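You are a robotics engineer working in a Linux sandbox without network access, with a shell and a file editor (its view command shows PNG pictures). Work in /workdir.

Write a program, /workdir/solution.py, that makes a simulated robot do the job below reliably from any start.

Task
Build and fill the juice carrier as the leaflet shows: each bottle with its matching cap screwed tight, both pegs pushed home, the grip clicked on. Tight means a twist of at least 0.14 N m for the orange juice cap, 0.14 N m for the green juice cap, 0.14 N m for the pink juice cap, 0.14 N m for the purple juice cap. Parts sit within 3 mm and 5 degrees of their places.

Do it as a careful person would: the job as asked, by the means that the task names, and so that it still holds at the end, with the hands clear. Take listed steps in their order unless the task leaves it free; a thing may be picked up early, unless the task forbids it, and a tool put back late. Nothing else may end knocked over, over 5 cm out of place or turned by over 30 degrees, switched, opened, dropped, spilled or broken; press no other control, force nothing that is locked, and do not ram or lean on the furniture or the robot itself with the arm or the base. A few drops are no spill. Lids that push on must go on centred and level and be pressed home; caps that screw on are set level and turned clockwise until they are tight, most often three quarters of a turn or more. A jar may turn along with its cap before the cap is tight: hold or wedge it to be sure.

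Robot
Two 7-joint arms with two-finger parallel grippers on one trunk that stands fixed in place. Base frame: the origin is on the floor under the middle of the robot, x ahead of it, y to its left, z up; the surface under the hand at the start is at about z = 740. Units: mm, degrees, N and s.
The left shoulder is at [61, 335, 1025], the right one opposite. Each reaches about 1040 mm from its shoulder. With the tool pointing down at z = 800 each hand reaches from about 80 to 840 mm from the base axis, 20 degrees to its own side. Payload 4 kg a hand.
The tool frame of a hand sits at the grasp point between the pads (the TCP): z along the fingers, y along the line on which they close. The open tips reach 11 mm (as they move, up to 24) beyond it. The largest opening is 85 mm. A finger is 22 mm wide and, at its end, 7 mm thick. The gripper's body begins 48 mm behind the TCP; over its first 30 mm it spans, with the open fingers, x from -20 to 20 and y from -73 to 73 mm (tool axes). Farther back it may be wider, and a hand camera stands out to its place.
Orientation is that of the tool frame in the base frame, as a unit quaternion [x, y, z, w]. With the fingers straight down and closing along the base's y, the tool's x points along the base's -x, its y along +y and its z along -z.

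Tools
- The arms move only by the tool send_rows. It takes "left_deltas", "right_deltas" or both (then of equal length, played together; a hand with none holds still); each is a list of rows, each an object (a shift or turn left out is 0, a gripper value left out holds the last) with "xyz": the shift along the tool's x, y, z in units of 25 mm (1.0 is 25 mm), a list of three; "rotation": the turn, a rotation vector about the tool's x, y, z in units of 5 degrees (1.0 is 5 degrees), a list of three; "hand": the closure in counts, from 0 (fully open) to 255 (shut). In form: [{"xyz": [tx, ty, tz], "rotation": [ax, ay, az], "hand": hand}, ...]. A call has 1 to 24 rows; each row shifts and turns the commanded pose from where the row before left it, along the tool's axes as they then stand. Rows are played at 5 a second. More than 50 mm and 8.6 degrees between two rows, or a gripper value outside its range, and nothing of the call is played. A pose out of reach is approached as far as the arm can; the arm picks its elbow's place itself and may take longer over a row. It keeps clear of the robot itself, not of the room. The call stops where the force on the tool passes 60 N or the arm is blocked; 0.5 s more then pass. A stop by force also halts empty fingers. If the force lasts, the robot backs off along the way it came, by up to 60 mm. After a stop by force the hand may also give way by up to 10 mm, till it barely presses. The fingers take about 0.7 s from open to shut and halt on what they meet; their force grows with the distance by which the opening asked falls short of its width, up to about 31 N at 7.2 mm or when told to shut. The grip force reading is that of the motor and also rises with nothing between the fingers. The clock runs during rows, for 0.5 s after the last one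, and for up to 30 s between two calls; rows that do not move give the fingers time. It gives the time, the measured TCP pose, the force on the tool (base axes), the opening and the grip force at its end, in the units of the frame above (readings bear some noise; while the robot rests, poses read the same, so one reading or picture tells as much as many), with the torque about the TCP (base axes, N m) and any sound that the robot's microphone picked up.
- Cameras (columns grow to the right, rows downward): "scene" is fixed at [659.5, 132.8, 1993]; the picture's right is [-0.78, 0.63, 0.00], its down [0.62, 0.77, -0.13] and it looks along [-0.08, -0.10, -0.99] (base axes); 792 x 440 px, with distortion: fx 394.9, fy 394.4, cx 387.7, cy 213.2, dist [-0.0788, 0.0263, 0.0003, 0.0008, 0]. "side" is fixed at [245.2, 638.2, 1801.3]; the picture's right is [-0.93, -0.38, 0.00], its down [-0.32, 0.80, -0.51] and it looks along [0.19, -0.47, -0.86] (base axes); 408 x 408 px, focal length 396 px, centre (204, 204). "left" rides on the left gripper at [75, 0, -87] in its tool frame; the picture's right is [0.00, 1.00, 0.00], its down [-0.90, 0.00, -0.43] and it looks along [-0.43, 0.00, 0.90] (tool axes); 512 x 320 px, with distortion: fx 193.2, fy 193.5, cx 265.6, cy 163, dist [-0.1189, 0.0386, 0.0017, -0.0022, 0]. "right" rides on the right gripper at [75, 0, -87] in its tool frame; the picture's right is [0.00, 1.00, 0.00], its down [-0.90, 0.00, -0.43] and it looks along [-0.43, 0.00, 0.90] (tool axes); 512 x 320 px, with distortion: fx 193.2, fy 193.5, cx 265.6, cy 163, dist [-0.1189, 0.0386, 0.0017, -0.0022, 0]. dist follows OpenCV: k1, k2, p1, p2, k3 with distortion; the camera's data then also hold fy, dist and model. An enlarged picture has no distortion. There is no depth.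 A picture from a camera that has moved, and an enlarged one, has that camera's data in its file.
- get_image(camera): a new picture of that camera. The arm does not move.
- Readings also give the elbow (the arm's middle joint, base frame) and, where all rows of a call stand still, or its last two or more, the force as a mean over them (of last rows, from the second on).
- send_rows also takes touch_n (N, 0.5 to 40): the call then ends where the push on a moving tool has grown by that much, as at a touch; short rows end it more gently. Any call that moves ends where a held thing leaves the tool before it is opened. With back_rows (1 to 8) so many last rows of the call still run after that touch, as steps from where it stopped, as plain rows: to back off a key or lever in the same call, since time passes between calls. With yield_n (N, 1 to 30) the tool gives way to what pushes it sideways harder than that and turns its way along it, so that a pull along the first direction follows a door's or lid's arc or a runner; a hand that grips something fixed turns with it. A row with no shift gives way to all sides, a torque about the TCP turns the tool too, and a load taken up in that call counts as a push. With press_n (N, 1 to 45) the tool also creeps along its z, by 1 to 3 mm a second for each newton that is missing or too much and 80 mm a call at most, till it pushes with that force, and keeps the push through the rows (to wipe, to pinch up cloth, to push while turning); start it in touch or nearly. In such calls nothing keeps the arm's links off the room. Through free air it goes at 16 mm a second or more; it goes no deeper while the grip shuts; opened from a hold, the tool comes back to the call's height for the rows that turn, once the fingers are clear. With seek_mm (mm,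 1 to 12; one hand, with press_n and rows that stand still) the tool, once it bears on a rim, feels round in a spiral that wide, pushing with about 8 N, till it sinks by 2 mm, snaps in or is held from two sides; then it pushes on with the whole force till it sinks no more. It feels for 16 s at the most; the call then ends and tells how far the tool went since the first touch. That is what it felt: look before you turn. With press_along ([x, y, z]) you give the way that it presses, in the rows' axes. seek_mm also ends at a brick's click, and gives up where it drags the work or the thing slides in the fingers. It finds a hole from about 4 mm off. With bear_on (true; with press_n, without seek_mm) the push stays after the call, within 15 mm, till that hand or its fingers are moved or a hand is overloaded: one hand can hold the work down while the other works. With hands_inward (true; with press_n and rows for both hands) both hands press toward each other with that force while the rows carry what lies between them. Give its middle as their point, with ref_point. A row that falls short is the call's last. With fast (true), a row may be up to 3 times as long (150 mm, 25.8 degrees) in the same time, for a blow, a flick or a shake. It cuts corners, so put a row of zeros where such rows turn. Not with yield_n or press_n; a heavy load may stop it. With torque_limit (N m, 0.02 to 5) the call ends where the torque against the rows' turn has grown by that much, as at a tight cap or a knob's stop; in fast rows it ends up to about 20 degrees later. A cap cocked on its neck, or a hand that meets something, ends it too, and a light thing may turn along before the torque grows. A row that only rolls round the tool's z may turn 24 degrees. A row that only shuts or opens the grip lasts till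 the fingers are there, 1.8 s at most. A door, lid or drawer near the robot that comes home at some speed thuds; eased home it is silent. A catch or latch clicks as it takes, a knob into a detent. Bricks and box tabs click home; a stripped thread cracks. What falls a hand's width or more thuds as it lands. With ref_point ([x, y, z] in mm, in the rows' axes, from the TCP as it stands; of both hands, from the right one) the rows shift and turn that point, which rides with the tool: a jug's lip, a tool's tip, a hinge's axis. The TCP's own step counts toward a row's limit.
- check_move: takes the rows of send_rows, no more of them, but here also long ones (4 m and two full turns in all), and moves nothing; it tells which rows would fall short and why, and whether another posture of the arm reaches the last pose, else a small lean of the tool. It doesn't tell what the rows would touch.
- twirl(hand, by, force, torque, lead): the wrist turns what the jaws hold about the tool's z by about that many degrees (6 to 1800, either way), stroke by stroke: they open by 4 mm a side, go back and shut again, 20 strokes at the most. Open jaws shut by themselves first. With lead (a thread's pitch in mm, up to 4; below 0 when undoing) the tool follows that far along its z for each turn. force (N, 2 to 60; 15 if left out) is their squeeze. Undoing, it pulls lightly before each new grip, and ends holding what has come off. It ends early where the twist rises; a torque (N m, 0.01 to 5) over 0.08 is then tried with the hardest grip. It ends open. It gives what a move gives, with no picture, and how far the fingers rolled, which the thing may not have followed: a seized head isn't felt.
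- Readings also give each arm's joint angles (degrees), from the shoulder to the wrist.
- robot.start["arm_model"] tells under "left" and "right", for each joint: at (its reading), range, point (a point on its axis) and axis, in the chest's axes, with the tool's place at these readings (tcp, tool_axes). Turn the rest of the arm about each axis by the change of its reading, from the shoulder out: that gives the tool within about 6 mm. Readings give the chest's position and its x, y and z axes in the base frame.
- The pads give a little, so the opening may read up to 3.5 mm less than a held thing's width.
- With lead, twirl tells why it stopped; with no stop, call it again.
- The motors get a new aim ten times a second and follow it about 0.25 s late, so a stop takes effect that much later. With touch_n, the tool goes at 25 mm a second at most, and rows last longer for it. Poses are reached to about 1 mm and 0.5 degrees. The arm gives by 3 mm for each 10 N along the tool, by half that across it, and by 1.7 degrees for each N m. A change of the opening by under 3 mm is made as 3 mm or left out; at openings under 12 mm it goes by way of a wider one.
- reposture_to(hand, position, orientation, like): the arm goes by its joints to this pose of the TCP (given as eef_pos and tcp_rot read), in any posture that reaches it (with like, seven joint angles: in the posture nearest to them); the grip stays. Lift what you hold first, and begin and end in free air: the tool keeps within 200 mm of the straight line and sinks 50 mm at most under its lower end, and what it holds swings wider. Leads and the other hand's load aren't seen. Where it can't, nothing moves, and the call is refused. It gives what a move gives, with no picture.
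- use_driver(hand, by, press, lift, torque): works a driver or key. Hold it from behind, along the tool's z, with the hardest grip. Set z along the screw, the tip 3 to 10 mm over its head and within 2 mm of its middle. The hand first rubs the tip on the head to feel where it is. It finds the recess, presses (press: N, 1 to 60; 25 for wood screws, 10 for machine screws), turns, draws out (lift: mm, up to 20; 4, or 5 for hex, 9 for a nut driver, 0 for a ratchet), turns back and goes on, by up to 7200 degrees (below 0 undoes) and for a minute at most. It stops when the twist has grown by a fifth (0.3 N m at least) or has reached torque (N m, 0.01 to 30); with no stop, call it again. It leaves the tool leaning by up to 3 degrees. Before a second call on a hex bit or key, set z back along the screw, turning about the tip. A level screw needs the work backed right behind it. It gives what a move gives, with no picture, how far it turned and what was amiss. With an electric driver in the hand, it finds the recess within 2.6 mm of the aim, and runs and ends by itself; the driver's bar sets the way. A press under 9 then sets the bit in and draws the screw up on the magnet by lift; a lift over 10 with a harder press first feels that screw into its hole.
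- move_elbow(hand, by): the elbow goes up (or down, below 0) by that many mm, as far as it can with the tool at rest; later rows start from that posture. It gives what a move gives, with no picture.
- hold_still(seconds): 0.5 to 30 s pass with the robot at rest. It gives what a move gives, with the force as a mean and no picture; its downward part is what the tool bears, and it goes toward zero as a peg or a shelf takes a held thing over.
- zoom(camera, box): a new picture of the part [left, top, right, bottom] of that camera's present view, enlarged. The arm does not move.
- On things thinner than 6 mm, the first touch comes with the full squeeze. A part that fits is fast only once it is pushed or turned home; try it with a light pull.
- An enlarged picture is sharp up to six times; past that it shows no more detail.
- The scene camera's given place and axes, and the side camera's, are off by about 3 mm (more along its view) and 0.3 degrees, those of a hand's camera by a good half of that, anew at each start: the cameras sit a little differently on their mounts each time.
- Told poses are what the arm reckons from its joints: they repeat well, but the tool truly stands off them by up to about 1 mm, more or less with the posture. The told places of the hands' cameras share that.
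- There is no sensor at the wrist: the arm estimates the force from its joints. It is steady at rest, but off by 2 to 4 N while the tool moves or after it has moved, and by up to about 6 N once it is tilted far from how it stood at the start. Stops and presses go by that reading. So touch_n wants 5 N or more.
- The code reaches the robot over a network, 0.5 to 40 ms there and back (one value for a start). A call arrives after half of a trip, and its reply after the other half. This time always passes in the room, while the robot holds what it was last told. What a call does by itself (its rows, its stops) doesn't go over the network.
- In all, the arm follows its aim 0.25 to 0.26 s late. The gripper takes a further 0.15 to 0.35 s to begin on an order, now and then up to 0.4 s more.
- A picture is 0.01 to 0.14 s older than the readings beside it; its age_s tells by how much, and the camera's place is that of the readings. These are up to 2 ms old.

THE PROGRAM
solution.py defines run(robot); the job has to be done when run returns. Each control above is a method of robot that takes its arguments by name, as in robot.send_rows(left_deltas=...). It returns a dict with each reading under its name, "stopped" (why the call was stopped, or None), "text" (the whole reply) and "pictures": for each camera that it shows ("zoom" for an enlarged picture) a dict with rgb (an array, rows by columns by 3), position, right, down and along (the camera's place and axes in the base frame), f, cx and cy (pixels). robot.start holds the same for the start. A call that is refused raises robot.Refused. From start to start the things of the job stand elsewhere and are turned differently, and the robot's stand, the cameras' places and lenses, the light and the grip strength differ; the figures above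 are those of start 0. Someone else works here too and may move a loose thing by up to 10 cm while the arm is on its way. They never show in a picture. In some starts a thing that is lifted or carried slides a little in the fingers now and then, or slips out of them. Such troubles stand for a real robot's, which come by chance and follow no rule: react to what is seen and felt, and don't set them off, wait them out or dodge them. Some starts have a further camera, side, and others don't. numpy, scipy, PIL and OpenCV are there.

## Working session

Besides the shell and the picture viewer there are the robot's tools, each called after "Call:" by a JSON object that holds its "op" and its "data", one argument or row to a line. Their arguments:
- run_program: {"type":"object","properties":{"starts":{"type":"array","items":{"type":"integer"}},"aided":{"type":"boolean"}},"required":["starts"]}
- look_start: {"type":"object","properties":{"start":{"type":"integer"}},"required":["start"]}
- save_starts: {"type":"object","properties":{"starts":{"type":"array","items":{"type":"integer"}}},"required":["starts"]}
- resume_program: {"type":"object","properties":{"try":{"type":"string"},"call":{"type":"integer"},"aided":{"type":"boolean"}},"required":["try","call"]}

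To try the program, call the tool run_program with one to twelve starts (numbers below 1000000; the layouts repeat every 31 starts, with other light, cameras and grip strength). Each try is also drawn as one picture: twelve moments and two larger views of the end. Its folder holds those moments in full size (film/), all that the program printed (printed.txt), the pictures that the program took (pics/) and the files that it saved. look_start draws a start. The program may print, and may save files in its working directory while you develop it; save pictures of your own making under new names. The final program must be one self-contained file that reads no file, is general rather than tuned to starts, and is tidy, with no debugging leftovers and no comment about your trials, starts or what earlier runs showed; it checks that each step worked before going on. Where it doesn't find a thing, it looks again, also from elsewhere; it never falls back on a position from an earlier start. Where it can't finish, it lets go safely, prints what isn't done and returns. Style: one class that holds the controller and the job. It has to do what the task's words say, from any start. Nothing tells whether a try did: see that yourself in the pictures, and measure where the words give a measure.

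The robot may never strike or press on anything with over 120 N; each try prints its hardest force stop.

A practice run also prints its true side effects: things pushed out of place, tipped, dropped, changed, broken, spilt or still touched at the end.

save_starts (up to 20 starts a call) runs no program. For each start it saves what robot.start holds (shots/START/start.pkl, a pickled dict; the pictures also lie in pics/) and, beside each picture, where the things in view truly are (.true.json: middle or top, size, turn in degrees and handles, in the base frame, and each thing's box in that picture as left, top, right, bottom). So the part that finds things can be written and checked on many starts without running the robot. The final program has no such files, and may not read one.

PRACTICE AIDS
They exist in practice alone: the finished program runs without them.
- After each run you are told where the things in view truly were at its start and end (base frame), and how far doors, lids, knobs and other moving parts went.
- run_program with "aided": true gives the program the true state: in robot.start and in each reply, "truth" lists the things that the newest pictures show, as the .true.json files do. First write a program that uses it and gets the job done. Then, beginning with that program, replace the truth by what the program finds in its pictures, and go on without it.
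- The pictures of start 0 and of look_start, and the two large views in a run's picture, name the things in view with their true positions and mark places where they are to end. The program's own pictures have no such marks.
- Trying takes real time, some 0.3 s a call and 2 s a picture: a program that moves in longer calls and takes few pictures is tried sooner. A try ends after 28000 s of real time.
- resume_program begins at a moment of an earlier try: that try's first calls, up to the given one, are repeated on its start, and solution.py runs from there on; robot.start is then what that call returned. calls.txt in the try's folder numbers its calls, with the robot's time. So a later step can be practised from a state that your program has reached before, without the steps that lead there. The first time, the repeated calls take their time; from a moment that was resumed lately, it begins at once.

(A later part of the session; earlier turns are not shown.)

```bash
cd /workdir; cat src/b_find.py src/c_parts.py
```

```text
# ------------------------------------------------------------------ finding things

def top_view(views, low, high, level, scale):
    """Pictures from one place, redrawn as one that looks straight down on that part of the table."""
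    eye = place_of(views[0]["pose"])
    x, y = np.meshgrid(*[np.arange(high[k] - scale / 2, low[k], -scale) for k in (0, 1)], indexing="ij")
    points = np.dstack([x, y, np.full_like(x, level)])
    rgb, known = np.zeros(points.shape, np.float32), np.zeros(x.shape, bool)
    for view in views:
        uv = project(view, points)
        local = apply(inv(view["pose"]), points)
        inside = (uv > 1).all(2) & (uv < np.array(view["rgb"].shape[1::-1]) - 2).all(2)
        inside &= norm(local[..., :2], axis=2) < 2 * local[..., 2]
        part = sample(view["rgb"].astype(np.float32), uv)
        if (inside & known).any():
            part *= rgb[inside & known].mean(0) / part[inside & known].mean(0)
        rgb[inside], known = part[inside], known | inside
    rgb[~known] = np.median(rgb[known], axis=0)
    return as_view({"rgb": rgb.clip(0, 255).astype(np.uint8), "position": eye, "right": -Y, "down": -X, "along": -Z,
                    "f": (eye[2] - level) / scale, "cx": (high[1] - eye[1]) / scale, "cy": (high[0] - eye[0]) / scale})


def paint_map(view, paint):
    """How well (0 to 1) each pixel fits a colour."""
    if paint not in view["paints"]:
        view["paints"][paint] = np.prod([(np.minimum(value - low, high - value) / soft + 1).clip(0, 1) for
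                                         value, (low, high), soft in zip(view["colours"], paint, (4, 0.08, 0.1))], 0)
    return view["paints"][paint]


def fill(image, uv, value):
    cv2.fillConvexPoly(image, cv2.convexHull((16 * uv.clip(-1e4, 1e4)).astype(np.int32)), value, cv2.LINE_8, 4)


def blank_out(view, model, pose, margin=2.5):
    """Marks the pixels that show a body as accounted for."""
    for piece in model["pieces"]:
        grown = apply(pose, (piece[:, None] + margin * np.r_[np.eye(3), -np.eye(3)]).reshape(-1, 3))
        if ((grown - place_of(view["pose"])) @ view["pose"][:3, 2]).min() > 5:
            fill(view["vacant"], project(view, grown), 0)


def match(view, parts, pose, reach):
    """Lays the outlines of coloured parts (model, paint, pose in the group) over the picture, up to reach (mm) aside.

    Returns the best score and its pose. The score is the share of the right colours inside less that just outside.
    """
    paints = list({paint: None for _, paint, _ in parts})
    pieces = [(apply(pose @ place, piece), 255 if k in model["bare"] else paints.index(paint) + 1)
              for model, paint, place in parts for k, piece in enumerate(model["pieces"])]
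    corners = np.vstack([points for points, _ in pieces])
    middle = (corners.min(0) + corners.max(0)) / 2
    depths = (corners - place_of(view["pose"])) @ view["pose"][:3, 2]
    pixel, uv = depths.mean() / view["f"], project(view, corners)
    if depths.min() < 30 or np.ptp(uv, axis=0).max() > 1500:
        return -1.0, pose
    halo, reach = int(7 / pixel) + 1, int(reach / pixel)
    low = uv.min(0) - halo - 1
    size = (np.ptp(uv, axis=0) + 2 * halo + 4).astype(int)
    labels = np.zeros(size[::-1], np.uint8)
    for points, label in sorted(pieces, key=lambda piece: piece[0][:, 2].max()):
        fill(labels, project(view, points) - low, label)
    around = (cv2.dilate(labels, np.ones((2 * halo + 1,) * 2)) > 0) & (cv2.dilate(labels, np.ones((3, 3))) == 0)
    painted = max(1, ((labels > 0) & (labels < 255)).sum())
    window = np.array([[1, 0, reach - low[0]], [0, 1, reach - low[1]]]), tuple((size + 2 * reach).tolist())
    score = 0
    for label, paint in enumerate(paints, 1):
        found = cv2.warpAffine(paint_map(view, paint), *window) * cv2.warpAffine(view["vacant"], *window)
        weights = ((labels == label) / painted - around / around.sum()).astype(np.float32)
        score = score + cv2.matchTemplate(found, weights, cv2.TM_CCORR)
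    _, best, _, shift = cv2.minMaxLoc(score)
    return best, frame(point_under(view, project(view, middle) + shift - reach, middle[2]) - middle) @ pose


def settle(view, parts, rest, pose, reach, sweep):
    """Matches a group that rests in that way near the pose, then fits its first part's edges.

    Returns the pose and its merit: 1 for a thing in plain sight, about half of that for a half hidden one.
    """
    pivot = pose @ inv(rest) @ frame(apply(rest, parts[0][0]["bounds"].mean(0)))
    score, pose = max((match(view, parts, moved(pose, pivot, (0, 0, 0, 0, 0, angle)), reach)
                       for angle in {-sweep, 0, sweep}), key=lambda found: found[0])
    result = fit(parts[0][0], pose, [view], (reach / 5, reach / 5, 0.05, 0.01, 0.01, 0.01 + sweep), frame(place_of(pose)),
                 [(model, pose @ place) for model, _, place in parts[1:]])
    return result["pose"], score * (0.1 + 1.1 * result["support"])


def search(view, parts, rest, yaws):
    """Pose and merit of the best match anywhere on the table, for a group that rests at that height and lean."""
    corners = apply(rest, np.vstack([apply(place, model["corners"]) for model, _, place in parts]))
    middle, size = (corners.min(0) + corners.max(0)) / 2, norm(np.ptp(corners, axis=0)[:2])
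    pixels = size * view["f"] / (view["pose"][2, 3] - middle[2])
    mass = np.max([paint_map(view, paint) for _, paint, _ in parts], 0) * view["vacant"]
    inner, outer = [cv2.blur(cv2.blur(mass, (n, n)), (n, n)) for n in (int(0.4 * pixels) | 1, int(pixels) | 1)]
    contrast, best, tried = inner - outer, (rest, 0.0), 0
    while best[1] < 0.7 and tried < 5 and contrast.max() > 0.06:
        peak = cv2.minMaxLoc(contrast)[3]
        cv2.circle(contrast, peak, int(0.6 * pixels) + 1, 0, -1)
        place = point_under(view, peak, middle[2])
        if (WORK_AREA[0] < place[:2]).all() and (place[:2] < WORK_AREA[1]).all():
            tried += 1
            score, pose = max((match(view, parts, frame(place, yaw) @ frame(-middle) @ rest, 10 + size / 5)
                               for yaw in yaws), key=lambda found: found[0])
            if score > 0.75 * best[1]:
                found = settle(view, parts, rest, pose, 8 + size / 25, np.ptp(yaws[:2]) / 3)
                best = max(best, found, key=lambda found: found[1])
    return best


def paint_share(view, model, paint, pose, others):
    """How much of what the picture should show of a body has its colour."""
    points = apply(pose, 0.9 * model["skin"] + 0.1 * model["bounds"].mean(0))
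    uv = project(view, points)
    shown = (uv > 0).all(1) & (uv < view["rgb"].shape[1::-1]).all(1)
    for body, place in [*others, *view["covers"]]:
        shown[shown] = ~hidden(points[shown], place_of(view["pose"]), body, place)
    return sample(paint_map(view, paint), uv[shown][None]).mean() if shown.any() else 0.0

# ------------------------------------------------------------------ the robot and the kit

TABLE = 740.0
WORK_AREA = np.array([(285.0, -720.0), (1060.0, 720.0)])
SIDE = {"left": 1, "right": -1}
OTHER = {"left": "right", "right": "left"}
SHOULDER = np.array([61.0, 335.0, 1025.0])
WRIST = 309.5                  # from the TCP back to the wrist's middle
ARM_SPAN = (262.0, 724.0)      # from the shoulder to the wrist
UPPER_ARM, FOREARM = 421.0, 314.5
EASY_TWIST = 15.0              # the last joint's angle from which it can turn equally far both ways
DOWN = np.diag([-1.0, 1, -1, 1])

# Each model has its origin in the middle of its underside; boards lie along x.
MODELS = {
    "base": shape(box((-71.5, 71.5), (-72.9, 72.9), (0, 12)), *mirrored(
        box((63.3, 71.5), (-72.9, 72.9), (12, 78)),
        *mirrored(box((57.6, 63.3), (4.3, 58.9), (12, 78)), box((57.6, 63.3), (65.6, 72.9), (12, 78)),
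                  box((3.5, 57.6), (4.5, 7.5), (12, 20)), box((3.5, 6.5), (7.5, 59), (12, 20)), axis=1))),
    "slat": shape(box((-63, 63), (-3, 3), (0, 30)), spacing=2.0),
    "divider": shape(box((-58, 58), (-3, 3), (0, 30)), *mirrored(box((4.5, 58), (-3, 3), (30, 60))), spacing=2.0),
    "handle": shape(*mirrored(box((3.5, 63), (-4, 4), (0, 30)),
                              plate([(39.7, 139), (60.9, 139), (55.9, 165), (39.7, 165)], 8)),
                    box((-63, 63), (-4, 4), (30, 43.5)), box((-49, 49), (-4, 4), (43.5, 53)),
                    plate([(-63, 53), (63, 53), (63, 128), (60.9, 139), (-60.9, 139), (-63, 128)], 8),
                    plate([(-55.9, 165), (55.9, 165), (52, 185), (-52, 185)], 8), bevel=0.8),
    "peg": shape(box((-8.75, 8.75), (-7.9, 7.9), (0, 15.8)),
                 np.vstack([ring(3.9, -8.75, n=16), ring(3.9, -27, n=16), ring(2.1, -29.5, n=16)])[:, ::-1] + 7.9 * Z,
                 spacing=1.5, bevel=1.1),
    "grip": shape(box((-38, 38), (-9, 9), (14, 20)), *mirrored(box((-38, 38), (4.5, 9), (0, 14)), axis=1),
                  spacing=2.0, bevel=1.4),
    "bottle": shape(np.vstack([ring(9, 0, 14.5), ring(9, 84, 14.5), ring(15, 100)]),
                    np.vstack([ring(15, 100), ring(15, 117.7)]),
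                    labels=[apply(frame(yaw=yaw), box((23.7,), (-16.8, 16.8), (42.5, 73))[[0, 2, 3, 1]])
                            for yaw in (0, 90, 180, 270)], bare=(1,)),
    "cap": shape(np.vstack([ring(18.2, 0, n=48), ring(18.2, 14, n=48)]), spacing=2.0, bevel=0.9),
    "rack": shape(box((-52, 52), (-158, 60), (0, 12)), *mirrored(
        *[box((0, 50), (y + s * 4, y + s * 9), (12, 22)) for y in range(-140, 1, 35) for s in (-1, 1)],
        *[box((0, 50), (40 + s * 5, 40 + s * 10), (12, 34)) for s in (-1, 1)]), spacing=4.0),
    "leaflet": shape(np.vstack([box((0, 170), (-210, 210), (0,)), box((148,), (-210, 210), (257,))]), spacing=8.0),
}
SYMMETRY = {"leaflet": 360, "rack": 360, "base": 180, "slat": 180, "divider": 180, "handle": 180, "peg": 360, "grip": 180, "bottle": 90, "cap": 30}

# The ranges of hue, chroma and lightness of each thing's colour, measured against the table's grey.
WOOD = ((3, 16), (0.3, 0.8), (-0.9, 0.5))
BROWN = ((-14, 1), (0.2, 0.6), (-2, -0.2))
PAINTS = {
    "base": WOOD, "plain slat": WOOD, "divider": WOOD, "handle": WOOD, "rack": BROWN, "peg": BROWN,
    "green slat": ((70, 112), (0.2, 2), (-2, 0.3)),
    "grip": ((-200, 200), (-1, 0.15), (-2, -0.44)),
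    "leaflet": ((-200, 200), (-1, 0.25), (0.15, 2)),
    "orange cap": ((-4, 16), (0.85, 3), (-1, 0.5)), "orange bottle": ((-2, 22), (0.45, 3), (-0.6, 0.5)),
    "green cap": ((78, 112), (0.35, 3), (-1, 0.5)), "green bottle": ((28, 62), (0.25, 3), (-1, 0.5)),
    "pink cap": ((-66, -44), (0.35, 3), (-0.5, 0.5)), "pink bottle": ((-41, -15), (0.25, 3), (-0.5, 0.5)),
    "purple cap": ((-145, -104), (0.25, 3), (-1, 0.5)), "purple bottle": ((-100, -64), (0.14, 3), (-1, 0.2)),
}

# Where the boards stand across the rack.
RACK_SLOTS = {"green slat 1": -140, "plain slat 1": -105, "green slat 2": -70, "plain slat 2": -35,
              "divider": 0, "handle": 40}

# The leaflet's view from above, in the frame of the carrier's base.
CELLS = {"purple": (-32, 33.2), "pink": (32, 33.2), "orange": (-32, -33.2), "green": (32, -33.2)}
WALL = 71.5                    # from the middle to the outside of a wall with a peg hole
PEG_SEAT = np.array([80.25, 0, 52.3])
PEGS = ("peg 1", "peg 2")
CAP_HEIGHT = 106.0             # of a tight cap's rim over its bottle's foot
KIT = ["leaflet", "base", "rack", *RACK_SLOTS, *[f"{colour} {kind}" for kind in ("cap", "bottle") for colour in CELLS],
       *PEGS, "grip"]


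def kind_of(name):
    return next(word for word in name.split() if word in MODELS)


def model_of(name):
    return MODELS[kind_of(name)]


def paint_of(name):
    return PAINTS[name.rstrip(" 12")]


def yaws_of(name):
    """The turns in which a thing is searched for. The leaflet faces the robot."""
    if name == "leaflet":
        return np.arange(-30, 31, 6)
    return np.arange(0, SYMMETRY[kind_of(name)], {"cap": 30, "bottle": 15, "peg": 15}.get(kind_of(name), 9))


def grasp(point, width, opening, yaw=0, pitch=0, roll=0, inset=7, cost=0.0, skew=0):
    """A hold with the pads on a point of a thing, that far (inset) from the finger tips.

    At yaw 0 the fingers come from above and close along the thing's y, with the camera on its -x side;
    pitch leans the hand towards +x. With roll the hand tips a board over in its slot, about the board's x,
    and with skew it turns a small thing on the table as the fingers close.
    "pose" is the tool's pose relative to the held thing, "pick" relative to the thing as it stands.
    """
    tip = gripper_boxes(width)[0, 1, 2]
    pose = frame(point, yaw) @ turn(pitch * Y) @ DOWN @ frame((inset - tip) * Z)
    return {"pose": pose, "pick": moved(pose, frame((*point[:2], 5)), (0, 0, 0, roll, 0, skew)), "width": width,
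            "opening": opening + 2 * (point[2] - 5) * abs(np.radians(roll)), "slack": 3 + abs(skew) / 4,
            "cost": cost + (pitch / 30) ** 2 + (roll / 4) ** 2 + (skew / 15) ** 2}


def low_grasp(width, opening, yaw, pitch, x=0.0, skew=0):
    """A hold on a low thing, with the finger tips just over the table."""
    height = 2.5 + 6 * np.cos(np.radians(pitch)) + 11 * abs(np.sin(np.radians(pitch)))
    return grasp((x, 0, height), width, opening, yaw, pitch, inset=6, skew=skew)


def bar_grasp(yaw, slant, spin):
    """A level hold on the handle's top bar, with the lower finger in the hand hole."""
    pose = frame(175 * Z, yaw + slant) @ turn(90 * Y) @ turn(spin * Z) @ frame(-14 * Z)
    return {"pose": pose, "pick": pose, "width": 20, "opening": 30, "slack": 3, "cost": (slant / 18) ** 2}


LEANS = (0, 15, -15, 30, -30, 45, -45)
GRASPS = {
    "base": [grasp((64.5 * side, y, 66), 14, 40, yaw, pitch, inset=14, cost=abs(y) / 40)
             for side in (-1, 1) for y in (0, 28, -28) for yaw in (90, 270) for pitch in LEANS],
    "slat": [grasp((0, 0, 30 - depth / 2), 6, 16, yaw, 0, roll, depth / 2, (16 - depth) / 8)
             for yaw in (0, 180) for roll in (0, 5, -5) for depth in (16, 10)],
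    "divider": [grasp((43 * side, 0, 53), 6, 16, 90 - 90 * side, pitch, roll)
                for side in (-1, 1) for pitch in (0, 10, 20) for roll in (0, 4, -4, 8, -8)],
    "handle": [bar_grasp(yaw, slant, spin) for yaw in (90, 270) for slant in (0, 14, -14, 28, -28) for spin in (90, 270)],
    "bottle": [grasp((0, 0, 110), 28, 60, yaw, pitch, inset=8) for yaw in range(0, 360, 30) for pitch in LEANS],
    "cap": [low_grasp(37, 62, yaw, 0) for yaw in range(0, 360, 30)],
    "peg": [low_grasp(16, 40, 180, pitch, 5) for pitch in (-28, -36)],
    "grip": [grasp((0, 0, 14), 18, 42, yaw, pitch, inset=6) for yaw in (0, 180) for pitch in LEANS],
}


# Holds that only serve to move a thing to another place on the table.
ROUGH_GRASPS = {
    **GRASPS,
    "cap": [low_grasp(37, 62, yaw, pitch) for yaw in range(0, 360, 20) for pitch in (0, 12, 24, 36)],
    "peg": [low_grasp(width, width + 30, yaw, pitch, x, skew) for pitch in (0, 20, -20, 35, 45, 55)
            for width, yaw, x in ((16, 0, 0), (16, 180, 0), (38, 90, -10), (38, 270, -10))
            for skew in ((0, 15, -15, 30, -30) if width == 16 else (0, 12, -12))],
    "grip": GRASPS["grip"] + [low_grasp(width, opening, yaw + side, pitch, 0, skew) for side in (0, 180)
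                              for width, opening, yaw, skews in ((18, 60, 0, (0, 20, -20, 35, -35)), (76, 85, 90, (0,)))
                              for pitch in (0, 20, -20, 35, 45, 55) for skew in skews],
}
```

```bash
cd /workdir; cat src/d_arm.py
```

```text
def tool_pose(numbers):
    """The tool's pose from six numbers: its place, its lean from straight down (two) and its twist."""
    return frame(numbers[:3]) @ turn((*numbers[3:5], 0)) @ frame(yaw=numbers[5]) @ DOWN


def arm_vector(hand, pose):
    return place_of(pose) - WRIST * pose[:3, 2] - SHOULDER * (1, SIDE[hand], 1)


def is_level(pose):
    return pose[2, 2] > -0.3


def posture(hand, pose):
    """The seven joint angles that reach the pose with the elbow at its highest."""
    mirror = np.array([1, SIDE[hand], 1])
    x, y, z = arm_vector(hand, pose) * mirror
    span = np.clip(norm((x, y, z)), UPPER_ARM - FOREARM + 1, UPPER_ARM + FOREARM - 1)
    bend = np.arccos((span ** 2 - UPPER_ARM ** 2 - FOREARM ** 2) / (2 * UPPER_ARM * FOREARM))
    lean = np.arctan2(np.hypot(x, y), z) - np.arctan2(FOREARM * np.sin(bend), UPPER_ARM + FOREARM * np.cos(bend))
    heading, lean, bend = np.degrees([np.arctan2(y, x), lean, bend])
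    forearm = frame(yaw=heading) @ turn((lean + bend) * Y)
    r = forearm[:3, :3].T @ (pose[:3, :3] * np.outer(mirror, mirror))
    sign = -1 if is_level(pose) else 1
    wrist = np.degrees([np.arctan2(sign * r[1, 2], sign * r[0, 2]), sign * np.arccos(np.clip(r[2, 2], -1, 1)),
                        np.arctan2(-sign * r[2, 1], sign * r[2, 0])])
    return np.r_[-heading, lean, 0, bend, wrist]


def tool_numbers(hand, pose):
    """The inverse of tool_pose, with the twist inside the range of that hand's last joint."""
    lean = unit(np.cross(-Z, pose[:3, 2])) * np.degrees(np.arccos(np.clip(-pose[2, 2], -1, 1)))
    joints = posture(hand, pose)
    near = SIDE[hand] * (180 - joints[0] - joints[6] + joints[4] * np.cos(np.radians(joints[1] + joints[3])))
    return np.r_[place_of(pose), lean[:2], near + wrap(yaw_of(turn(-lean) @ pose @ DOWN) - near)]


def strain(hand, pose):
    """Zero for a comfortable pose, infinite for one out of reach."""
    span = norm(arm_vector(hand, pose))
    if not ARM_SPAN[0] <= span <= ARM_SPAN[1]:
        return np.inf
    joints = posture(hand, pose)
    swing, bend, twist = np.abs(joints[4:] - (0, 0, EASY_TWIST))
    if swing > 135 or bend > 113 or twist > 150:
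        return np.inf
    excess = np.array([span - 680, 320 - span, 12 - joints[1], swing - 90, bend - 100, 25 - bend, twist - 90])
    return ((excess.clip(0) / (30, 30, 10, 20, 8, 10, 35)) ** 2).sum()


def within_reach(hand, pose, roomy=False):
    """The pose, shifted level as far as is needed; if roomy, also so that the elbow stays ahead of the shoulder."""
    arm = arm_vector(hand, pose)
    level = np.sqrt(max(np.clip(norm(arm), ARM_SPAN[0], ARM_SPAN[1]) ** 2 - arm[2] ** 2, 0))
    under_elbow = FOREARM ** 2 - (0.98 * UPPER_ARM - arm[2]) ** 2
    if roomy and under_elbow > 0:
        level = max(level, 0.2 * UPPER_ARM + np.sqrt(under_elbow))
    return frame(unit(arm * (1, 1, 0)) * (level - norm(arm[:2]))) @ pose


def upright_tool(hand, place, twist=0.0):
    """The tool pointing down at that place, turned by so much from the middle of its range."""
    x, y, _ = np.asarray(place) - SHOULDER * (1, SIDE[hand], 1)
    return tool_pose([*place, 0, 0, np.degrees(np.arctan2(y, x)) + SIDE[hand] * (180 - EASY_TWIST + twist)])


def poses_between(hand, start, end, step=45.0):
    a, b = tool_numbers(hand, start), tool_numbers(hand, end)
    n = int(max(norm((b - a)[:3]) / step, (norm((b - a)[3:5]) + abs(b[5] - a[5])) / 8)) + 1
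    return [tool_pose(a + (b - a) * (k + 1) / n) for k in range(n)]


def rows_along(start, poses):
    steps = [inv(a) @ b for a, b in zip([start, *poses], poses)]
    return [{"xyz": (place_of(s) / 25).tolist(), "rotation": (rotvec_of(s) / 5).tolist()} for s in steps]


def closure(gap):
    return int(np.clip(round((85.1 - gap) * 3), 0, 255))


def finger_cover(gap):
    """The fingers as a body that hides things from the hand's camera."""
    planes = [np.c_[np.r_[np.eye(3), -np.eye(3)], np.r_[-high, low] - (1.5, 0, 1.5, 1.5, 0, 1.5)]
              for low, high in gripper_boxes(gap)[:16]]
    return {"planes": planes, "pieces": [box(*bounds.T) for bounds in gripper_boxes(gap)[:16]]}


class Setback(Exception):
    """An attempt has failed in a way that may be tried again."""


class CarrierJob:
    """Controls both arms and does the job."""

    def __init__(self, robot):
        self.robot = robot
        self.reading = dict(robot.start)
        self.table = TABLE
        self.things = {name: frame((0, y, 12)) for name, y in RACK_SLOTS.items()}
        self.things["rack"] = frame()                      # pose of each thing that was found and is not in a hand
        self.racked = list(RACK_SLOTS)                     # the boards that stand in the rack
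        self.built = []                                    # the parts that are in the carrier
        self.absent = []                                   # things and poses at which a close look did not find them
        self.held = {hand: None for hand in SIDE}          # name and pose in the tool frame
        self.grip_gap, self.origin = 0.0, None             # the opening at the last grip, and where that thing stood
        self.finished = []                                 # the steps done that do not add a part
        self.sounds = []
        self.scene_error = None
        self.aim = {hand: self.tool(hand) for hand in SIDE}
        self.aim_checks = {hand: 1 for hand in SIDE}
        self.lens = {camera: as_view(picture) for camera, picture in robot.start["pictures"].items()}
        self.mount = {hand: inv(self.tool(hand)) @ self.lens[hand]["pose"] for hand in SIDE}
        self.mount_error = {hand: None for hand in SIDE}

    # -------------------------------------------------------------- readings and plain moves

    def call(self, control, **arguments):
        reply = getattr(self.robot, control)(**arguments)
        self.reading.update(reply)
        self.sounds += [line for line in reply["text"].splitlines() if line.startswith("heard")]
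        return reply

    def tool(self, hand):
        pose = frame(self.reading[f"{hand}_eef_pos"])
        pose[:3, :3] = Rotation.from_quat(self.reading[f"{hand}_tcp_rot"]).as_matrix()
        return pose

    def gap(self, hand):
        return self.reading[f"{hand}_finger_gap"]

    def force(self, hand):
        return np.array(self.reading[f"{hand}_wrist_force"], float)

    def reset_aim(self, hand):
        self.aim[hand], self.aim_checks[hand] = self.tool(hand), 1

    def follow(self, hand, poses, gap=None, **options):
        """Moves through the poses. Returns whether the hand got to the last one."""
        for first in range(0, len(poses), 24):
            part = poses[first:first + 24]
            rows = rows_along(self.aim[hand], part)
            if gap is not None:
                rows[0]["hand"] = closure(gap)
            reply = self.call("send_rows", **{f"{hand}_deltas": rows}, **options)
            self.aim[hand] = part[-1]
            if reply["stopped"]:
                self.reset_aim(hand)
            self.check_hold(hand)
            if reply["stopped"]:
                return False
        error = inv(self.aim[hand]) @ self.tool(hand)
        if norm(place_of(error)) > 4 or norm(rotvec_of(error)) > 2:
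            self.reset_aim(hand)
            return False
        if not options and norm(place_of(error)) < 1.5:
            # Rows start from the robot's own aim, which is only known as the mean of where the tool stops.
            self.aim_checks[hand] += 1
            share = 1 / min(self.aim_checks[hand], 8)
            self.aim[hand] = self.aim[hand] @ frame(share * place_of(error)) @ turn(share * rotvec_of(error))
        return True

    def check_hold(self, hand):
        if self.held[hand] and self.gap(hand) < self.grip_gap - 3:
            name = self.held[hand][0]
            self.held[hand] = None
            raise Setback(f"the {name} slipped out of the fingers")

    def slide(self, hand, goal, step=45.0, **options):
        """A straight move that ends at rest."""
        return self.follow(hand, poses_between(hand, self.aim[hand], goal, step) + [goal], **options)

    def slide_both(self, goals, step):
        paths = {hand: poses_between(hand, self.aim[hand], goals[hand], step) for hand in SIDE}
        count = max(len(path) for path in paths.values())
        reply = self.call("send_rows", **{f"{hand}_deltas": rows_along(self.aim[hand], path) + [{}] * (count - len(path))
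                                          for hand, path in paths.items()})
        self.aim.update({hand: self.tool(hand) for hand in SIDE} if reply["stopped"] else goals)
        return not reply["stopped"]

    def set_gap(self, hand, gap):
        self.call("send_rows", **{f"{hand}_deltas": [{"hand": closure(gap)}]})

    # -------------------------------------------------------------- the room

    def pose(self, name):
        for hand, load in self.held.items():
            if load and load[0] == name:
                return self.tool(hand) @ load[1]
        return self.things[name]

    def group(self, name):
        """The things that move as one with the named one."""
        if name == "base":
            return ["base", *self.built]
        return ["rack", *self.racked] if name in ("rack", *self.racked) else [name]

    def note(self, name, pose):
        """Notes where a thing is. What stands in the base, or with it in the rack, goes along."""
        change = pose @ inv(self.things.setdefault(name, pose))
        for other in self.group(name):
            self.things[other] = change @ self.things[other]

    def bodies(self, *skipped):
        """Model and pose of everything that stands in the room, but for the named things."""
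        return [(model_of(name), pose) for name, pose in self.things.items() if name not in skipped]

    def obstacles(self, *skipped):
        return np.vstack([apply(pose, model["skin"]) for model, pose in self.bodies(*skipped)])

    def clearance(self, tool, gap, points, load=None):
        """Free distance round the gripper, and round what it holds, at that pose."""
        boxes = gripper_boxes(gap)
        lowest = apply(tool, boxes.mean(1))[:, 2] - (boxes[:, 1] - boxes[:, 0]) / 2 @ np.abs(tool[2, :3])
        local = apply(inv(tool), points)
        near = (np.abs(local[:, 0] - 24) < 110) & (np.abs(local[:, 1]) < 105) & (local[:, 2] < 56)
        result = min(30, lowest.min() - self.table + 8, box_distance(local[near], boxes))
        if load:
            model, pose = model_of(load[0]), tool @ load[1]
            result = min(result, box_distance(apply(inv(pose), points), model["bounds"][None]),
                         apply(pose, model["corners"])[:, 2].min() - self.table + 8)
        return result

    def route(self, hand, goal, gap):
        """The lowest way to the goal that keeps clear of everything: straight, or up, across and down."""
        start, load, points = self.aim[hand], self.held[hand], self.obstacles()[::3]
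        margin = min(24, self.clearance(start, gap, points, load), self.clearance(goal, gap, points, load)) - 2
        top = max(start[2, 3], goal[2, 3])
        best = (-np.inf, None)
        for level in (None, *np.arange(top, max(top + 60, 1170), 30)):
            corners = [start, goal]
            if level is not None:
                corners[1:1] = [frame((level - pose[2, 3]) * Z) @ pose for pose in corners]
            corners = [start, *[within_reach(hand, pose) for pose in corners[1:-1]], goal]
            legs = [[within_reach(hand, pose, norm(place_of(b)[:2] - place_of(a)[:2]) > 250)
                     for pose in poses_between(hand, a, b, 36)[:-1]] + [b, b] for a, b in zip(corners, corners[1:])]
            poses = sum(legs, [])
            probes = sum([poses_between(hand, a, b, 20) for a, b in zip([start, *poses], poses)], [])
            free = min(self.clearance(pose, gap, points, load) for pose in probes)
            if free > best[0] + 1:
                best = (free, poses)
            if free >= margin:
                break
        return sum([poses_between(hand, a, b) for a, b in zip([start, *best[1]], best[1])], [])

    def travel(self, hand, goal, gap=None):
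        if not self.follow(hand, self.route(hand, goal, max(self.gap(hand), gap or 0)), gap):
            if self.reading["stopped"] or not self.slide(hand, goal):
                raise Setback(f"the {hand} hand did not get to its goal")

    def reposture(self, hand, goal):
        """Goes to a pose in free air by the joints, and so ends with the elbow up and the wrist unwound."""
        self.call("reposture_to", hand=hand, position=place_of(goal).tolist(), like=posture(hand, goal).tolist(),
                  orientation=Rotation.from_matrix(goal[:3, :3]).as_quat().tolist())
        self.reset_aim(hand)
        self.check_hold(hand)

    def prepare(self, hand, goal):
        """Brings the arm into a posture from which plain moves lead to the goal."""
        def raised(pose):
            return within_reach(hand, frame((1090 - pose[2, 3]) * Z) @ pose, True)

        joints, best = np.array(self.reading[f"{hand}_joint angles"]), posture(hand, self.tool(hand))
        if joints[1] < 0 or np.abs(joints - best).max() > 100 or is_level(self.aim[hand]):
            self.slide(hand, raised(self.aim[hand]))
            self.reposture(hand, raised(upright_tool(hand, place_of(self.aim[hand]))))
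        if is_level(goal):
            self.travel(hand, raised(upright_tool(hand, place_of(goal) - 100 * goal[:3, 2])))
            self.reposture(hand, raised(goal))

    def reach(self, hand, goal):
        """Takes the empty hand to a pose, with the other one out of the way."""
        self.park(OTHER[hand])
        self.prepare(hand, goal)
        self.travel(hand, within_reach(hand, goal), 85)

    def park(self, hand):
        """Takes the hand out to its own side, out of the other's way and out of the pictures."""
        rest = upright_tool(hand, (260, 730 * SIDE[hand], 1000))
        if norm(place_of(self.aim[hand]) - place_of(rest)) > 10:
            self.prepare(hand, rest)
            self.travel(hand, rest, 85)

    # -------------------------------------------------------------- looking

    def picture(self, camera, points=None, margin=12.0):
        """A new picture, enlarged to the points with that margin (mm) round them."""
        lens = dict(self.lens[camera])
        if camera in SIDE:
            lens["pose"] = self.tool(camera) @ self.mount[camera]
        size = np.array(lens["rgb"].shape[1::-1])
        picture = None
        if points is not None:
            uv = project(lens, np.vstack([points + margin * d for d in np.r_[np.eye(3), -np.eye(3)]]))
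            low, high = uv.min(0).clip(0, size), uv.max(0).clip(0, size)
            half = size / 2 * max(((high - low) / size).max(), 1 / 5)
            if half[0] < 0.45 * size[0]:
                middle = ((low + high) / 2).clip(half, size - half)
                corners = np.r_[middle - half, middle + half].round().astype(int).tolist()
                picture = self.call("zoom", camera=camera, box=corners)["pictures"]["zoom"]
        picture = picture or self.call("get_image", camera=camera)["pictures"][camera]
        if camera not in SIDE:
            return as_view(picture)
        tool, error = self.tool(camera), self.mount_error[camera]
        view = as_view(picture, np.eye(4) if error is None else tool @ error @ inv(tool))
        view["covers"] = [(finger_cover(self.gap(camera)), tool)]
        return view

    def overview(self):
        """A sharp view of the whole table, pieced together from enlarged pictures of the scene camera."""
        for hand in SIDE:
            self.park(hand)
        views = [self.picture("scene")]
        size = np.array(views[0]["rgb"].shape[1::-1])
        tile = size * min(1, 1.25 * views[0]["f"] / (views[0]["pose"][2, 3] - self.table))
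        uv = project(views[0], box(np.arange(300, 1000, 25), np.arange(-680, 700, 25), (self.table, self.table + 80)))
        uv = uv[(uv > 0).all(1) & (uv < size).all(1)]
        low, high = np.minimum(uv.min(0), size - tile), np.maximum(uv.max(0) - tile, 0)
        counts = np.ceil((high - low).clip(0) / (0.92 * tile)).astype(int) + 1
        for corner in itertools.product(*[np.linspace(low[k], high[k], counts[k]) for k in (0, 1)]):
            if ((uv > corner) & (uv < corner + tile)).all(1).any():
                reply = self.call("zoom", camera="scene", box=np.r_[corner, corner + tile].astype(int).tolist())
                views.append(as_view(reply["pictures"]["zoom"]))
        view = top_view(views, (200, -800), (1250, 800), self.table, 1.25)
        return view if self.scene_error is None else {**view, "pose": self.scene_error @ view["pose"]}

    def find(self, view, name):
        """Searches a picture for a thing. Returns whether it was found; if not, it stays where it was last seen."""
        old = self.things.get(name)
        parts = [(model_of(other), paint_of(other), np.eye(4) if other == name else inv(old) @ self.things[other])
                 for other in self.group(name)]
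        period = SYMMETRY[kind_of(name)] if len(parts) == 1 or name != "base" else 180
        yaws = yaws_of(name) if len(parts) == 1 else yaws_of("rack")
        pose, merit = search(view, parts, frame(self.table * Z), yaws)
        self.found(name, view, pose, merit)
        sure = merit > (0.45 if name == "grip" else 0.25)       # shadows have the grip's colour
        if sure:
            if old is not None:
                pose = pose @ frame(yaw=period * round((yaw_of(old) - yaw_of(pose)) / period))
            if old is None or norm(place_of(pose) - place_of(old)) > 6 or norm(rotvec_of(inv(old) @ pose)) > 15:
                self.note(name, pose)
            for model, _, place in parts:
                blank_out(view, model, pose @ place)
        return sure

    def survey(self, wanted):
        """Finds everything on the table anew, as things may have been moved. The wanted thing has to be found."""
        view = self.overview()
        for name in KIT:
            if name not in self.built + self.racked:
                for pose in [pose for other, pose in self.absent if other == name]:
                    blank_out(view, model_of(name), pose)
                self.find(view, name)
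        for name in ("base", "rack", wanted):
            if name not in self.things or self.things[name][2, 3] < self.table - 50:
                self.look_around(name)

    def look_around(self, name):
        """Searches for a thing that the scene camera does not show with the hands' cameras."""
        likely = "right" if kind_of(name) in ("cap", "bottle") else "left"
        for hand in (likely, OTHER[likely]):
            for x, y, twist in ((650, 330, 0), (450, 400, 90), (450, 150, -90), (650, 60, 0), (600, 560, 0)):
                self.reach(hand, upright_tool(hand, (x, y * SIDE[hand], 1030), twist))
                view = self.picture(hand)
                for model, pose in self.bodies(*self.group(name)) + view["covers"]:
                    blank_out(view, model, pose, 4)
                if self.find(view, name):
                    return
        raise Setback(f"the {name} is nowhere to be seen")

    def found(self, name, view, pose, merit):
        pass

    def corners(self, *names):
        return np.vstack([apply(self.pose(name), model_of(name)["corners"]) for name in names])

    def refine(self, name, view, shift, angle):
        """Fits a standing thing to a picture, up to about that shift and turn from where it is thought to be."""
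        near = np.array([shift, shift, 0.7, 0.05, 0.05, 0.01 if kind_of(name) == "cap" else angle])
        loads = [(model_of(load[0]), self.pose(load[0])) for load in self.held.values() if load]
        result = fit_twice(model_of(name), self.pose(name), view, near, near * (3, 3, 1, 1, 1, 2),
                           others=self.bodies(name) + loads)
        result["share"] = paint_share(view, model_of(name), paint_of(name), result["pose"], self.bodies(name) + loads)
        self.seen(name, view, result)
        return result

    def calibrate(self, hand):
        """Finds how the hand's camera sits on its mount, from views of the base from all round."""
        shots, self.mount_error[hand] = [], None
        for twist, height in ((-100, 170), (0, 215), (100, 170)):
            place = place_of(self.pose("base")) + height * Z
            self.reach(hand, upright_tool(hand, place, twist))
            view = self.picture(hand, self.corners("base"))
            rough = self.refine("base", view, 4, 2)
            result = fit(MODELS["base"], rough["pose"], [view], (1, 1, 1, 0.4, 0.4, 0.4), view["pose"])
            self.seen("base", view, result)
            if result["support"] < 0.35:
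                raise Setback("the base is not where it should be")
            shots.append((self.tool(hand), *result["matches"][0]))
        base, camera = self.pose("base"), frame(place_of(self.mount[hand]))

        def unpack(v):
            return moved(np.eye(4), camera, v[:6]), base @ frame(v[6:9], v[9])

        def residuals(v):
            error, pose = unpack(v)
            parts = [np.r_[v[:6], v[8]] / (2, 2, 2, 0.3, 0.3, 0.3, 1)]
            for tool, view, points, uv, normal, weight in shots:
                shown = project({**view, "pose": tool @ error @ inv(tool) @ view["pose"]}, apply(pose, points))
                parts.append(((shown - uv) * normal).sum(1) * np.sqrt(weight))
            return np.concatenate(parts)

        solution = least_squares(residuals, np.zeros(10))
        self.mount_error[hand], self.things["base"] = unpack(solution.x)

    def seen(self, name, view, result):
        pass
```

```bash
cd /workdir; sed -n 1,270p src/e_job.py
```

```text
    # -------------------------------------------------------------- planning

    def choose(self, name, pose, goals, grasps, rise=20.0, hands=SIDE):
        """Cost, hand, grasp and goal of the best way to take a thing from that pose to one of the goals."""
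        points, options = self.obstacles(name), []
        for hand, hold in itertools.product(hands, grasps):
            tool = pose @ hold["pick"]
            cost = hold["cost"] + strain(hand, tool)
            cost = max(cost, hold["cost"] + strain(hand, frame(25 * Z) @ tool)) if cost < np.inf else cost
            for goal in goals if cost < np.inf else ():
                tool = goal @ hold["pose"]
                options.append((cost + max(strain(hand, tool), strain(hand, frame(rise * Z) @ tool)), hand, hold, goal))
        best, known = (np.inf, None, None, None), {}

        def crowding(tool, opening):
            key = tool.tobytes()
            if key not in known:
                free = min(self.clearance(tool @ frame(-back * Z), opening, points) for back in (0, 20, 45, 85))
                known[key] = np.inf if free < 0.5 else 6 * max(0, 1 - free / 8) ** 2
            return known[key]

        for cost, hand, hold, goal in sorted(options, key=lambda option: option[0]):
            if cost >= best[0]:
                break
            cost += crowding(pose @ hold["pick"], hold["opening"])
            if cost < best[0]:
                cost += crowding(frame(3 * Z) @ goal @ hold["pose"], hold["width"] + 8)
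            if cost < best[0]:
                best = (cost, hand, hold, goal)
        return best

    def free_places(self, name, taken, hands=SIDE):
        """Poses on the table with room round them, away from the taken place, the handiest first."""
        points = self.obstacles(name)
        grid = np.array(list(itertools.product(range(330, 760, 25), range(-575, 600, 25))), float)
        size = norm(model_of(name)["corners"][:, :2], axis=1).max()
        room = np.minimum(cKDTree(points[:, :2]).query(grid)[0], norm(grid - place_of(taken)[:2], axis=1) - 150) - size
        here = place_of(self.pose(name))[:2]
        taker = max(hands, key=lambda hand: SIDE[hand] * here[1])
        spans = [norm(grid - SHOULDER[:2] * (1, side), axis=1) for side in (SIDE[taker], np.sign(here[1]))]
        cost = np.abs(spans[0] - 520) + 2 * (spans[1] - 650).clip(0) + 0.6 * norm(grid - here, axis=1) + 4 * (70 - room).clip(0)
        places = []
        for k in np.argsort(cost):
            if room[k] > 20 and len(places) < 4 and all(norm(grid[k] - other) > 70 for other in places):
                places.append(grid[k])
        step = 45 if SYMMETRY[kind_of(name)] > 90 else 30
        return [frame((*place, self.table), yaw) for place in places for yaw in range(0, SYMMETRY[kind_of(name)], step)]

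    def plan(self, name, goals, rise, hands=SIDE):
        """Hand, grasp and goal to take a part to one of the goals. An awkward one is first moved to a better place."""
        kind = kind_of(name)
        cost, *choice = self.choose(name, self.pose(name), goals, GRASPS[kind], rise, hands)
        if cost > 9 and name not in RACK_SLOTS:
            stops = [(self.choose(name, place, goals, GRASPS[kind], rise, hands)[0], place)
                     for place in self.free_places(name, self.pose("base"), hands)]
            least = min([later for later, _ in stops], default=np.inf)
            places = [place @ frame(yaw=yaw) for later, place in stops if later <= least + 2
                      for yaw in range(0, 360, SYMMETRY[kind])]
            first, *move = self.choose(name, self.pose(name), places, ROUGH_GRASPS[kind])
            if max(first, least) + 3 < cost:
                self.relocate(name, *move)
                self.survey(name)
                cost, *choice = self.choose(name, self.pose(name), goals, GRASPS[kind], rise, hands)
        if cost == np.inf:
            raise Setback(f"there is no way to take the {name}")
        return choice

    def seats(self, name, *seats):
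        """The poses that a part may have in those seats in the base."""
        return [self.pose("base") @ seat @ frame(yaw=yaw) for seat in seats for yaw in range(0, 360, SYMMETRY[kind_of(name)])]

    # -------------------------------------------------------------- picking and placing

    def observe(self, name, view, shift, angle):
        """Notes exactly where a picture shows a thing."""
        result = self.refine(name, view, shift, angle)
        loose = name not in ("base", *self.racked, *self.built)
        if result["count"] < 30 and not loose:
            return
        if result["support"] < 0.3 or (loose and result["share"] < 0.25):
            if loose:
                self.forget(name)
            raise Setback(f"the {name} is not where it was")
        self.note(name, result["pose"])

    def inspect(self, hand, name, tool, shift=4.0, angle=4.0):
        """Looks at a thing from that pose of the hand."""
        self.reach(hand, tool)
        self.observe(name, self.picture(hand, self.corners(name), 20), shift, angle)

    def forget(self, name):
        self.absent.append((name, self.things.pop(name)))
        self.built = [other for other in self.built if other != name]

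    def take(self, hand, name, hold, lift=25.0):
        """Looks at a thing from close by, grips it and lifts it."""
        self.inspect(hand, name, self.pose(name) @ hold["pick"] @ frame(-85 * Z))
        tool = self.pose(name) @ hold["pick"]
        self.slide(hand, tool @ frame(-40 * Z), gap=hold["opening"])
        if not self.slide(hand, tool, 10, touch_n=8):
            raise Setback(f"the fingers met something beside the {name}")
        self.set_gap(hand, 0)
        if not -4 < self.gap(hand) - hold["width"] < hold["slack"]:
            self.set_gap(hand, hold["opening"])
            raise Setback(f"the fingers missed the {name}")
        along = place_of(inv(tool) @ self.tool(hand)) * (1, 0, 1)
        self.held[hand] = (name, frame(-along) @ inv(hold["pose"]))
        self.grip_gap, self.origin = min(self.gap(hand), hold["width"]), self.things.pop(name)
        self.racked = [other for other in self.racked if other != name]
        self.slide(hand, self.aim[hand] @ frame(lift * inv(hold["pose"])[:3, 2]), 10)

    def let_go(self, hand, opening, back=45.0):
        """Opens the fingers and draws them back."""
        name = self.held[hand][0]
        self.things[name] = self.pose(name)
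        self.held[hand] = None
        self.set_gap(hand, opening)
        self.slide(hand, within_reach(hand, self.aim[hand] @ frame(-back * Z)), 20)

    def carry(self, hand, goal):
        """Takes the held thing to that pose."""
        self.travel(hand, goal @ inv(self.held[hand][1]))

    def lower(self, hand, goal, step=5.0, touch=6.0):
        """Moves the held thing straight to that pose, or till it touches. Returns how far it is short."""
        tool = goal @ inv(self.held[hand][1])
        way = unit(place_of(tool) - place_of(self.aim[hand]))
        self.slide(hand, tool, step, touch_n=touch)
        return (place_of(tool) - place_of(self.tool(hand))) @ way

    def set_down(self, hand, goal):
        """Stands the held thing at that pose."""
        name = self.held[hand][0]
        self.carry(hand, frame(20 * Z) @ goal)
        self.check_load(hand, self.picture(hand, self.corners(name), 20))
        self.carry(hand, frame(15 * Z) @ goal)
        self.lower(hand, frame(-1.5 * Z) @ goal)
        self.let_go(hand, self.gap(hand) + (10 if name in RACK_SLOTS else 24))
        self.things[name] = frame((*place_of(self.things[name])[:2], goal[2, 3]), yaw_of(self.things[name]))

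    def relocate(self, name, hand, hold, goal):
        if hand is None:
            raise Setback(f"there is no way to move the {name}")
        self.take(hand, name, hold)
        self.set_down(hand, goal)

    def check_load(self, hand, view):
        """Fits the held thing to a picture: it may have slid or swung between the pads."""
        name = self.held[hand][0]
        result = fit_twice(model_of(name), self.pose(name), view, (0.3, 0.4, 1.2, 0.4, 0.8, 0.4),
                           (4, 0.5, 6, 0.5, 9, 0.5), self.tool(hand) @ frame(16 * Z), self.bodies())
        self.seen(name, view, result)
        self.held[hand] = (name, inv(self.tool(hand)) @ result["pose"])

    def line_up(self, hand, hosts, place):
        """Carries the held part to a pose relative to the thing that takes it, and looks at both from there."""
        name = self.held[hand][0]
        for _ in range(3):
            self.carry(hand, self.pose(hosts[-1]) @ place)
            view = self.picture(hand, self.corners(name, *hosts), 3)
            for host in hosts:
                self.observe(host, view, 1.5, 1.5)
            self.check_load(hand, view)
            error = inv(self.pose(hosts[-1]) @ place) @ self.pose(name)
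            if norm(place_of(error)) < 4 and norm(rotvec_of(error)) < 3:
                return

    def ease_in(self, hand, start, depth, radius):
        """Lowers the held part from that pose in small circles, so that it finds the edges of its opening."""
        back = inv(self.held[hand][1])
        self.slide(hand, start @ back, 15)
        poses = []
        for k, share in enumerate(np.linspace(0, 1, 2 * int(depth) + 1)[1:]):
            swing = radius * min(1, 3 * np.sin(np.pi * share))
            poses.append(start @ frame((swing * np.cos(1.25 * k), swing * np.sin(1.25 * k), -depth * share)) @ back)
        return self.follow(hand, poses, touch_n=8)

    def feed(self, hand, goal, mouths):
        """Lowers the held part into its seat, circling at the heights of the mouths and wherever it catches."""
        name, mouths, catches = self.held[hand][0], list(mouths), 0
        while catches < 3:
            if mouths:
                start = goal @ frame((mouths.pop(0) + 2) * Z)
                free = self.pose(name)[2, 3] < start[2, 3] + 8 or self.lower(hand, start) < 2
                free = free and self.ease_in(hand, start, min(7, start[2, 3] - goal[2, 3]), 1 + 0.6 * catches)
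            else:
                free = self.lower(hand, goal @ frame(-1 * Z)) < 4
                if free:
                    return True
            if not free:
                catches += 1
                mouths.insert(0, self.pose(name)[2, 3] - goal[2, 3] + 3)
        return False

    def misfit(self, hand, name, seat):
        """Looks at a part in the carrier and notes its pose. Returns that pose relative to its seat."""
        view = self.picture(hand, self.corners("base", name), 5)
        self.observe("base", view, 3, 2)
        self.things[name] = self.pose("base") @ seat
        result = fit_twice(model_of(name), self.pose(name), view, (1.5, 1.5, 1.5, 1, 1, 2), (6, 3, 6, 2, 2, 4),
                           others=self.bodies(name))
        result["share"] = paint_share(view, model_of(name), paint_of(name), result["pose"], self.bodies(name))
        self.seen(name, view, result)
        if result["support"] < 0.25 or result["share"] < 0.12:
            self.forget(name)
            raise Setback(f"the {name} is not in the carrier")
        self.things[name] = result["pose"]
        return inv(self.pose("base") @ seat) @ result["pose"]

    def confirm(self, hand, name, seat):
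        """Counts a part as built if it is seen to sit in its seat."""
        error = self.misfit(hand, name, seat)
        if norm(place_of(error)) > 5 or norm(rotvec_of(error)) > 6:
            raise Setback(f"the {name} does not sit right")
        self.things[name] = self.pose("base") @ seat
        self.built.append(name)

    # -------------------------------------------------------------- the steps of the leaflet

    def working_place(self):
        """A place for the base that both hands reach well, and the loose things that are in the way there."""
        room = np.array([[(-92, -88, 0), (92, 88, 40)], [(-100, -135, 60), (100, 135, 300)]], float)
        bodies = {name: apply(pose, model_of(name)["skin"][::3]) for name, pose in self.things.items() if name != "base"}
        options = []
        for x, y in itertools.product(range(400, 541, 20), range(-100, 61, 20)):
            spot = frame((x, y, self.table), 108)
            free = {name: box_distance(apply(inv(spot), points), room) for name, points in bodies.items()}
            blocking = [name for name in free if free[name] < 3]
            cost = norm((x - 450, 1.5 * y)) + 4 * max(0, 20 - min(v for v in free.values() if v >= 3))
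            cost += sum(1e4 if name in ("leaflet", "rack", *self.racked) else 110 for name in blocking)
            options.append((cost, spot, blocking))
        return min(options, key=lambda option: option[0])[1:]

    def place_base(self, name):
        """Brings the base within reach of both hands, with its peg holes to the left and right."""
        if self.scene_error is None:
            before = self.pose(name)
            hand = "left" if before[1, 3] > 0 else "right"
            self.inspect(hand, name, upright_tool(hand, place_of(before) + 190 * Z), 8, 3)
            self.scene_error = frame((place_of(self.pose(name)) - place_of(before)) * (1, 1, 0))
            self.things.update({other: self.scene_error @ pose for other, pose in self.things.items() if other != name})
        spot, blocking = self.working_place()
        for other in blocking:
            places = [place @ frame(yaw=yaw) for place in self.free_places(other, spot)
                      for yaw in range(0, 360, SYMMETRY[kind_of(other)])]
            self.relocate(other, *self.choose(other, self.pose(other), places, ROUGH_GRASPS[kind_of(other)])[1:])
            self.survey(name)
        error = inv(spot) @ self.pose(name)
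        if norm(place_of(error)) > 8 or abs(wrap(yaw_of(error), 180)) > 6:
            hand, *move = self.choose(name, self.pose(name), [spot, spot @ frame(yaw=180)], GRASPS[name])[1:]
            self.relocate(name, hand, *move)
        for hand in sorted(SIDE, key=lambda hand: abs(self.aim[hand][1, 3])):
            self.calibrate(hand)

    def insert(self, name, seats, mouths, aside, hands=SIDE, lift=25.0):
        """Takes a part and lowers it into one of the seats in the base. It is lined up that far aside of it."""
        hand, hold, goal = self.plan(name, self.seats(name, *seats), mouths[0] + 8, hands)
        seat = inv(self.pose("base")) @ goal
        if is_level(goal @ hold["pose"]):
            self.inspect(hand, "base", upright_tool(hand, place_of(self.pose("base")) + 200 * Z))
        self.take(hand, name, hold, lift)
        above = frame((mouths[0] + 8) * Z) @ seat
        for _ in range(3):
            self.line_up(hand, ["base"], frame(np.multiply(aside, np.sign(place_of(seat) + 1))) @ above)
            self.carry(hand, self.pose("base") @ above)
            if self.feed(hand, self.pose("base") @ seat, mouths):
                break
            self.slide(hand, self.pose("base") @ above @ inv(self.held[hand][1]), 15)
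        else:
```

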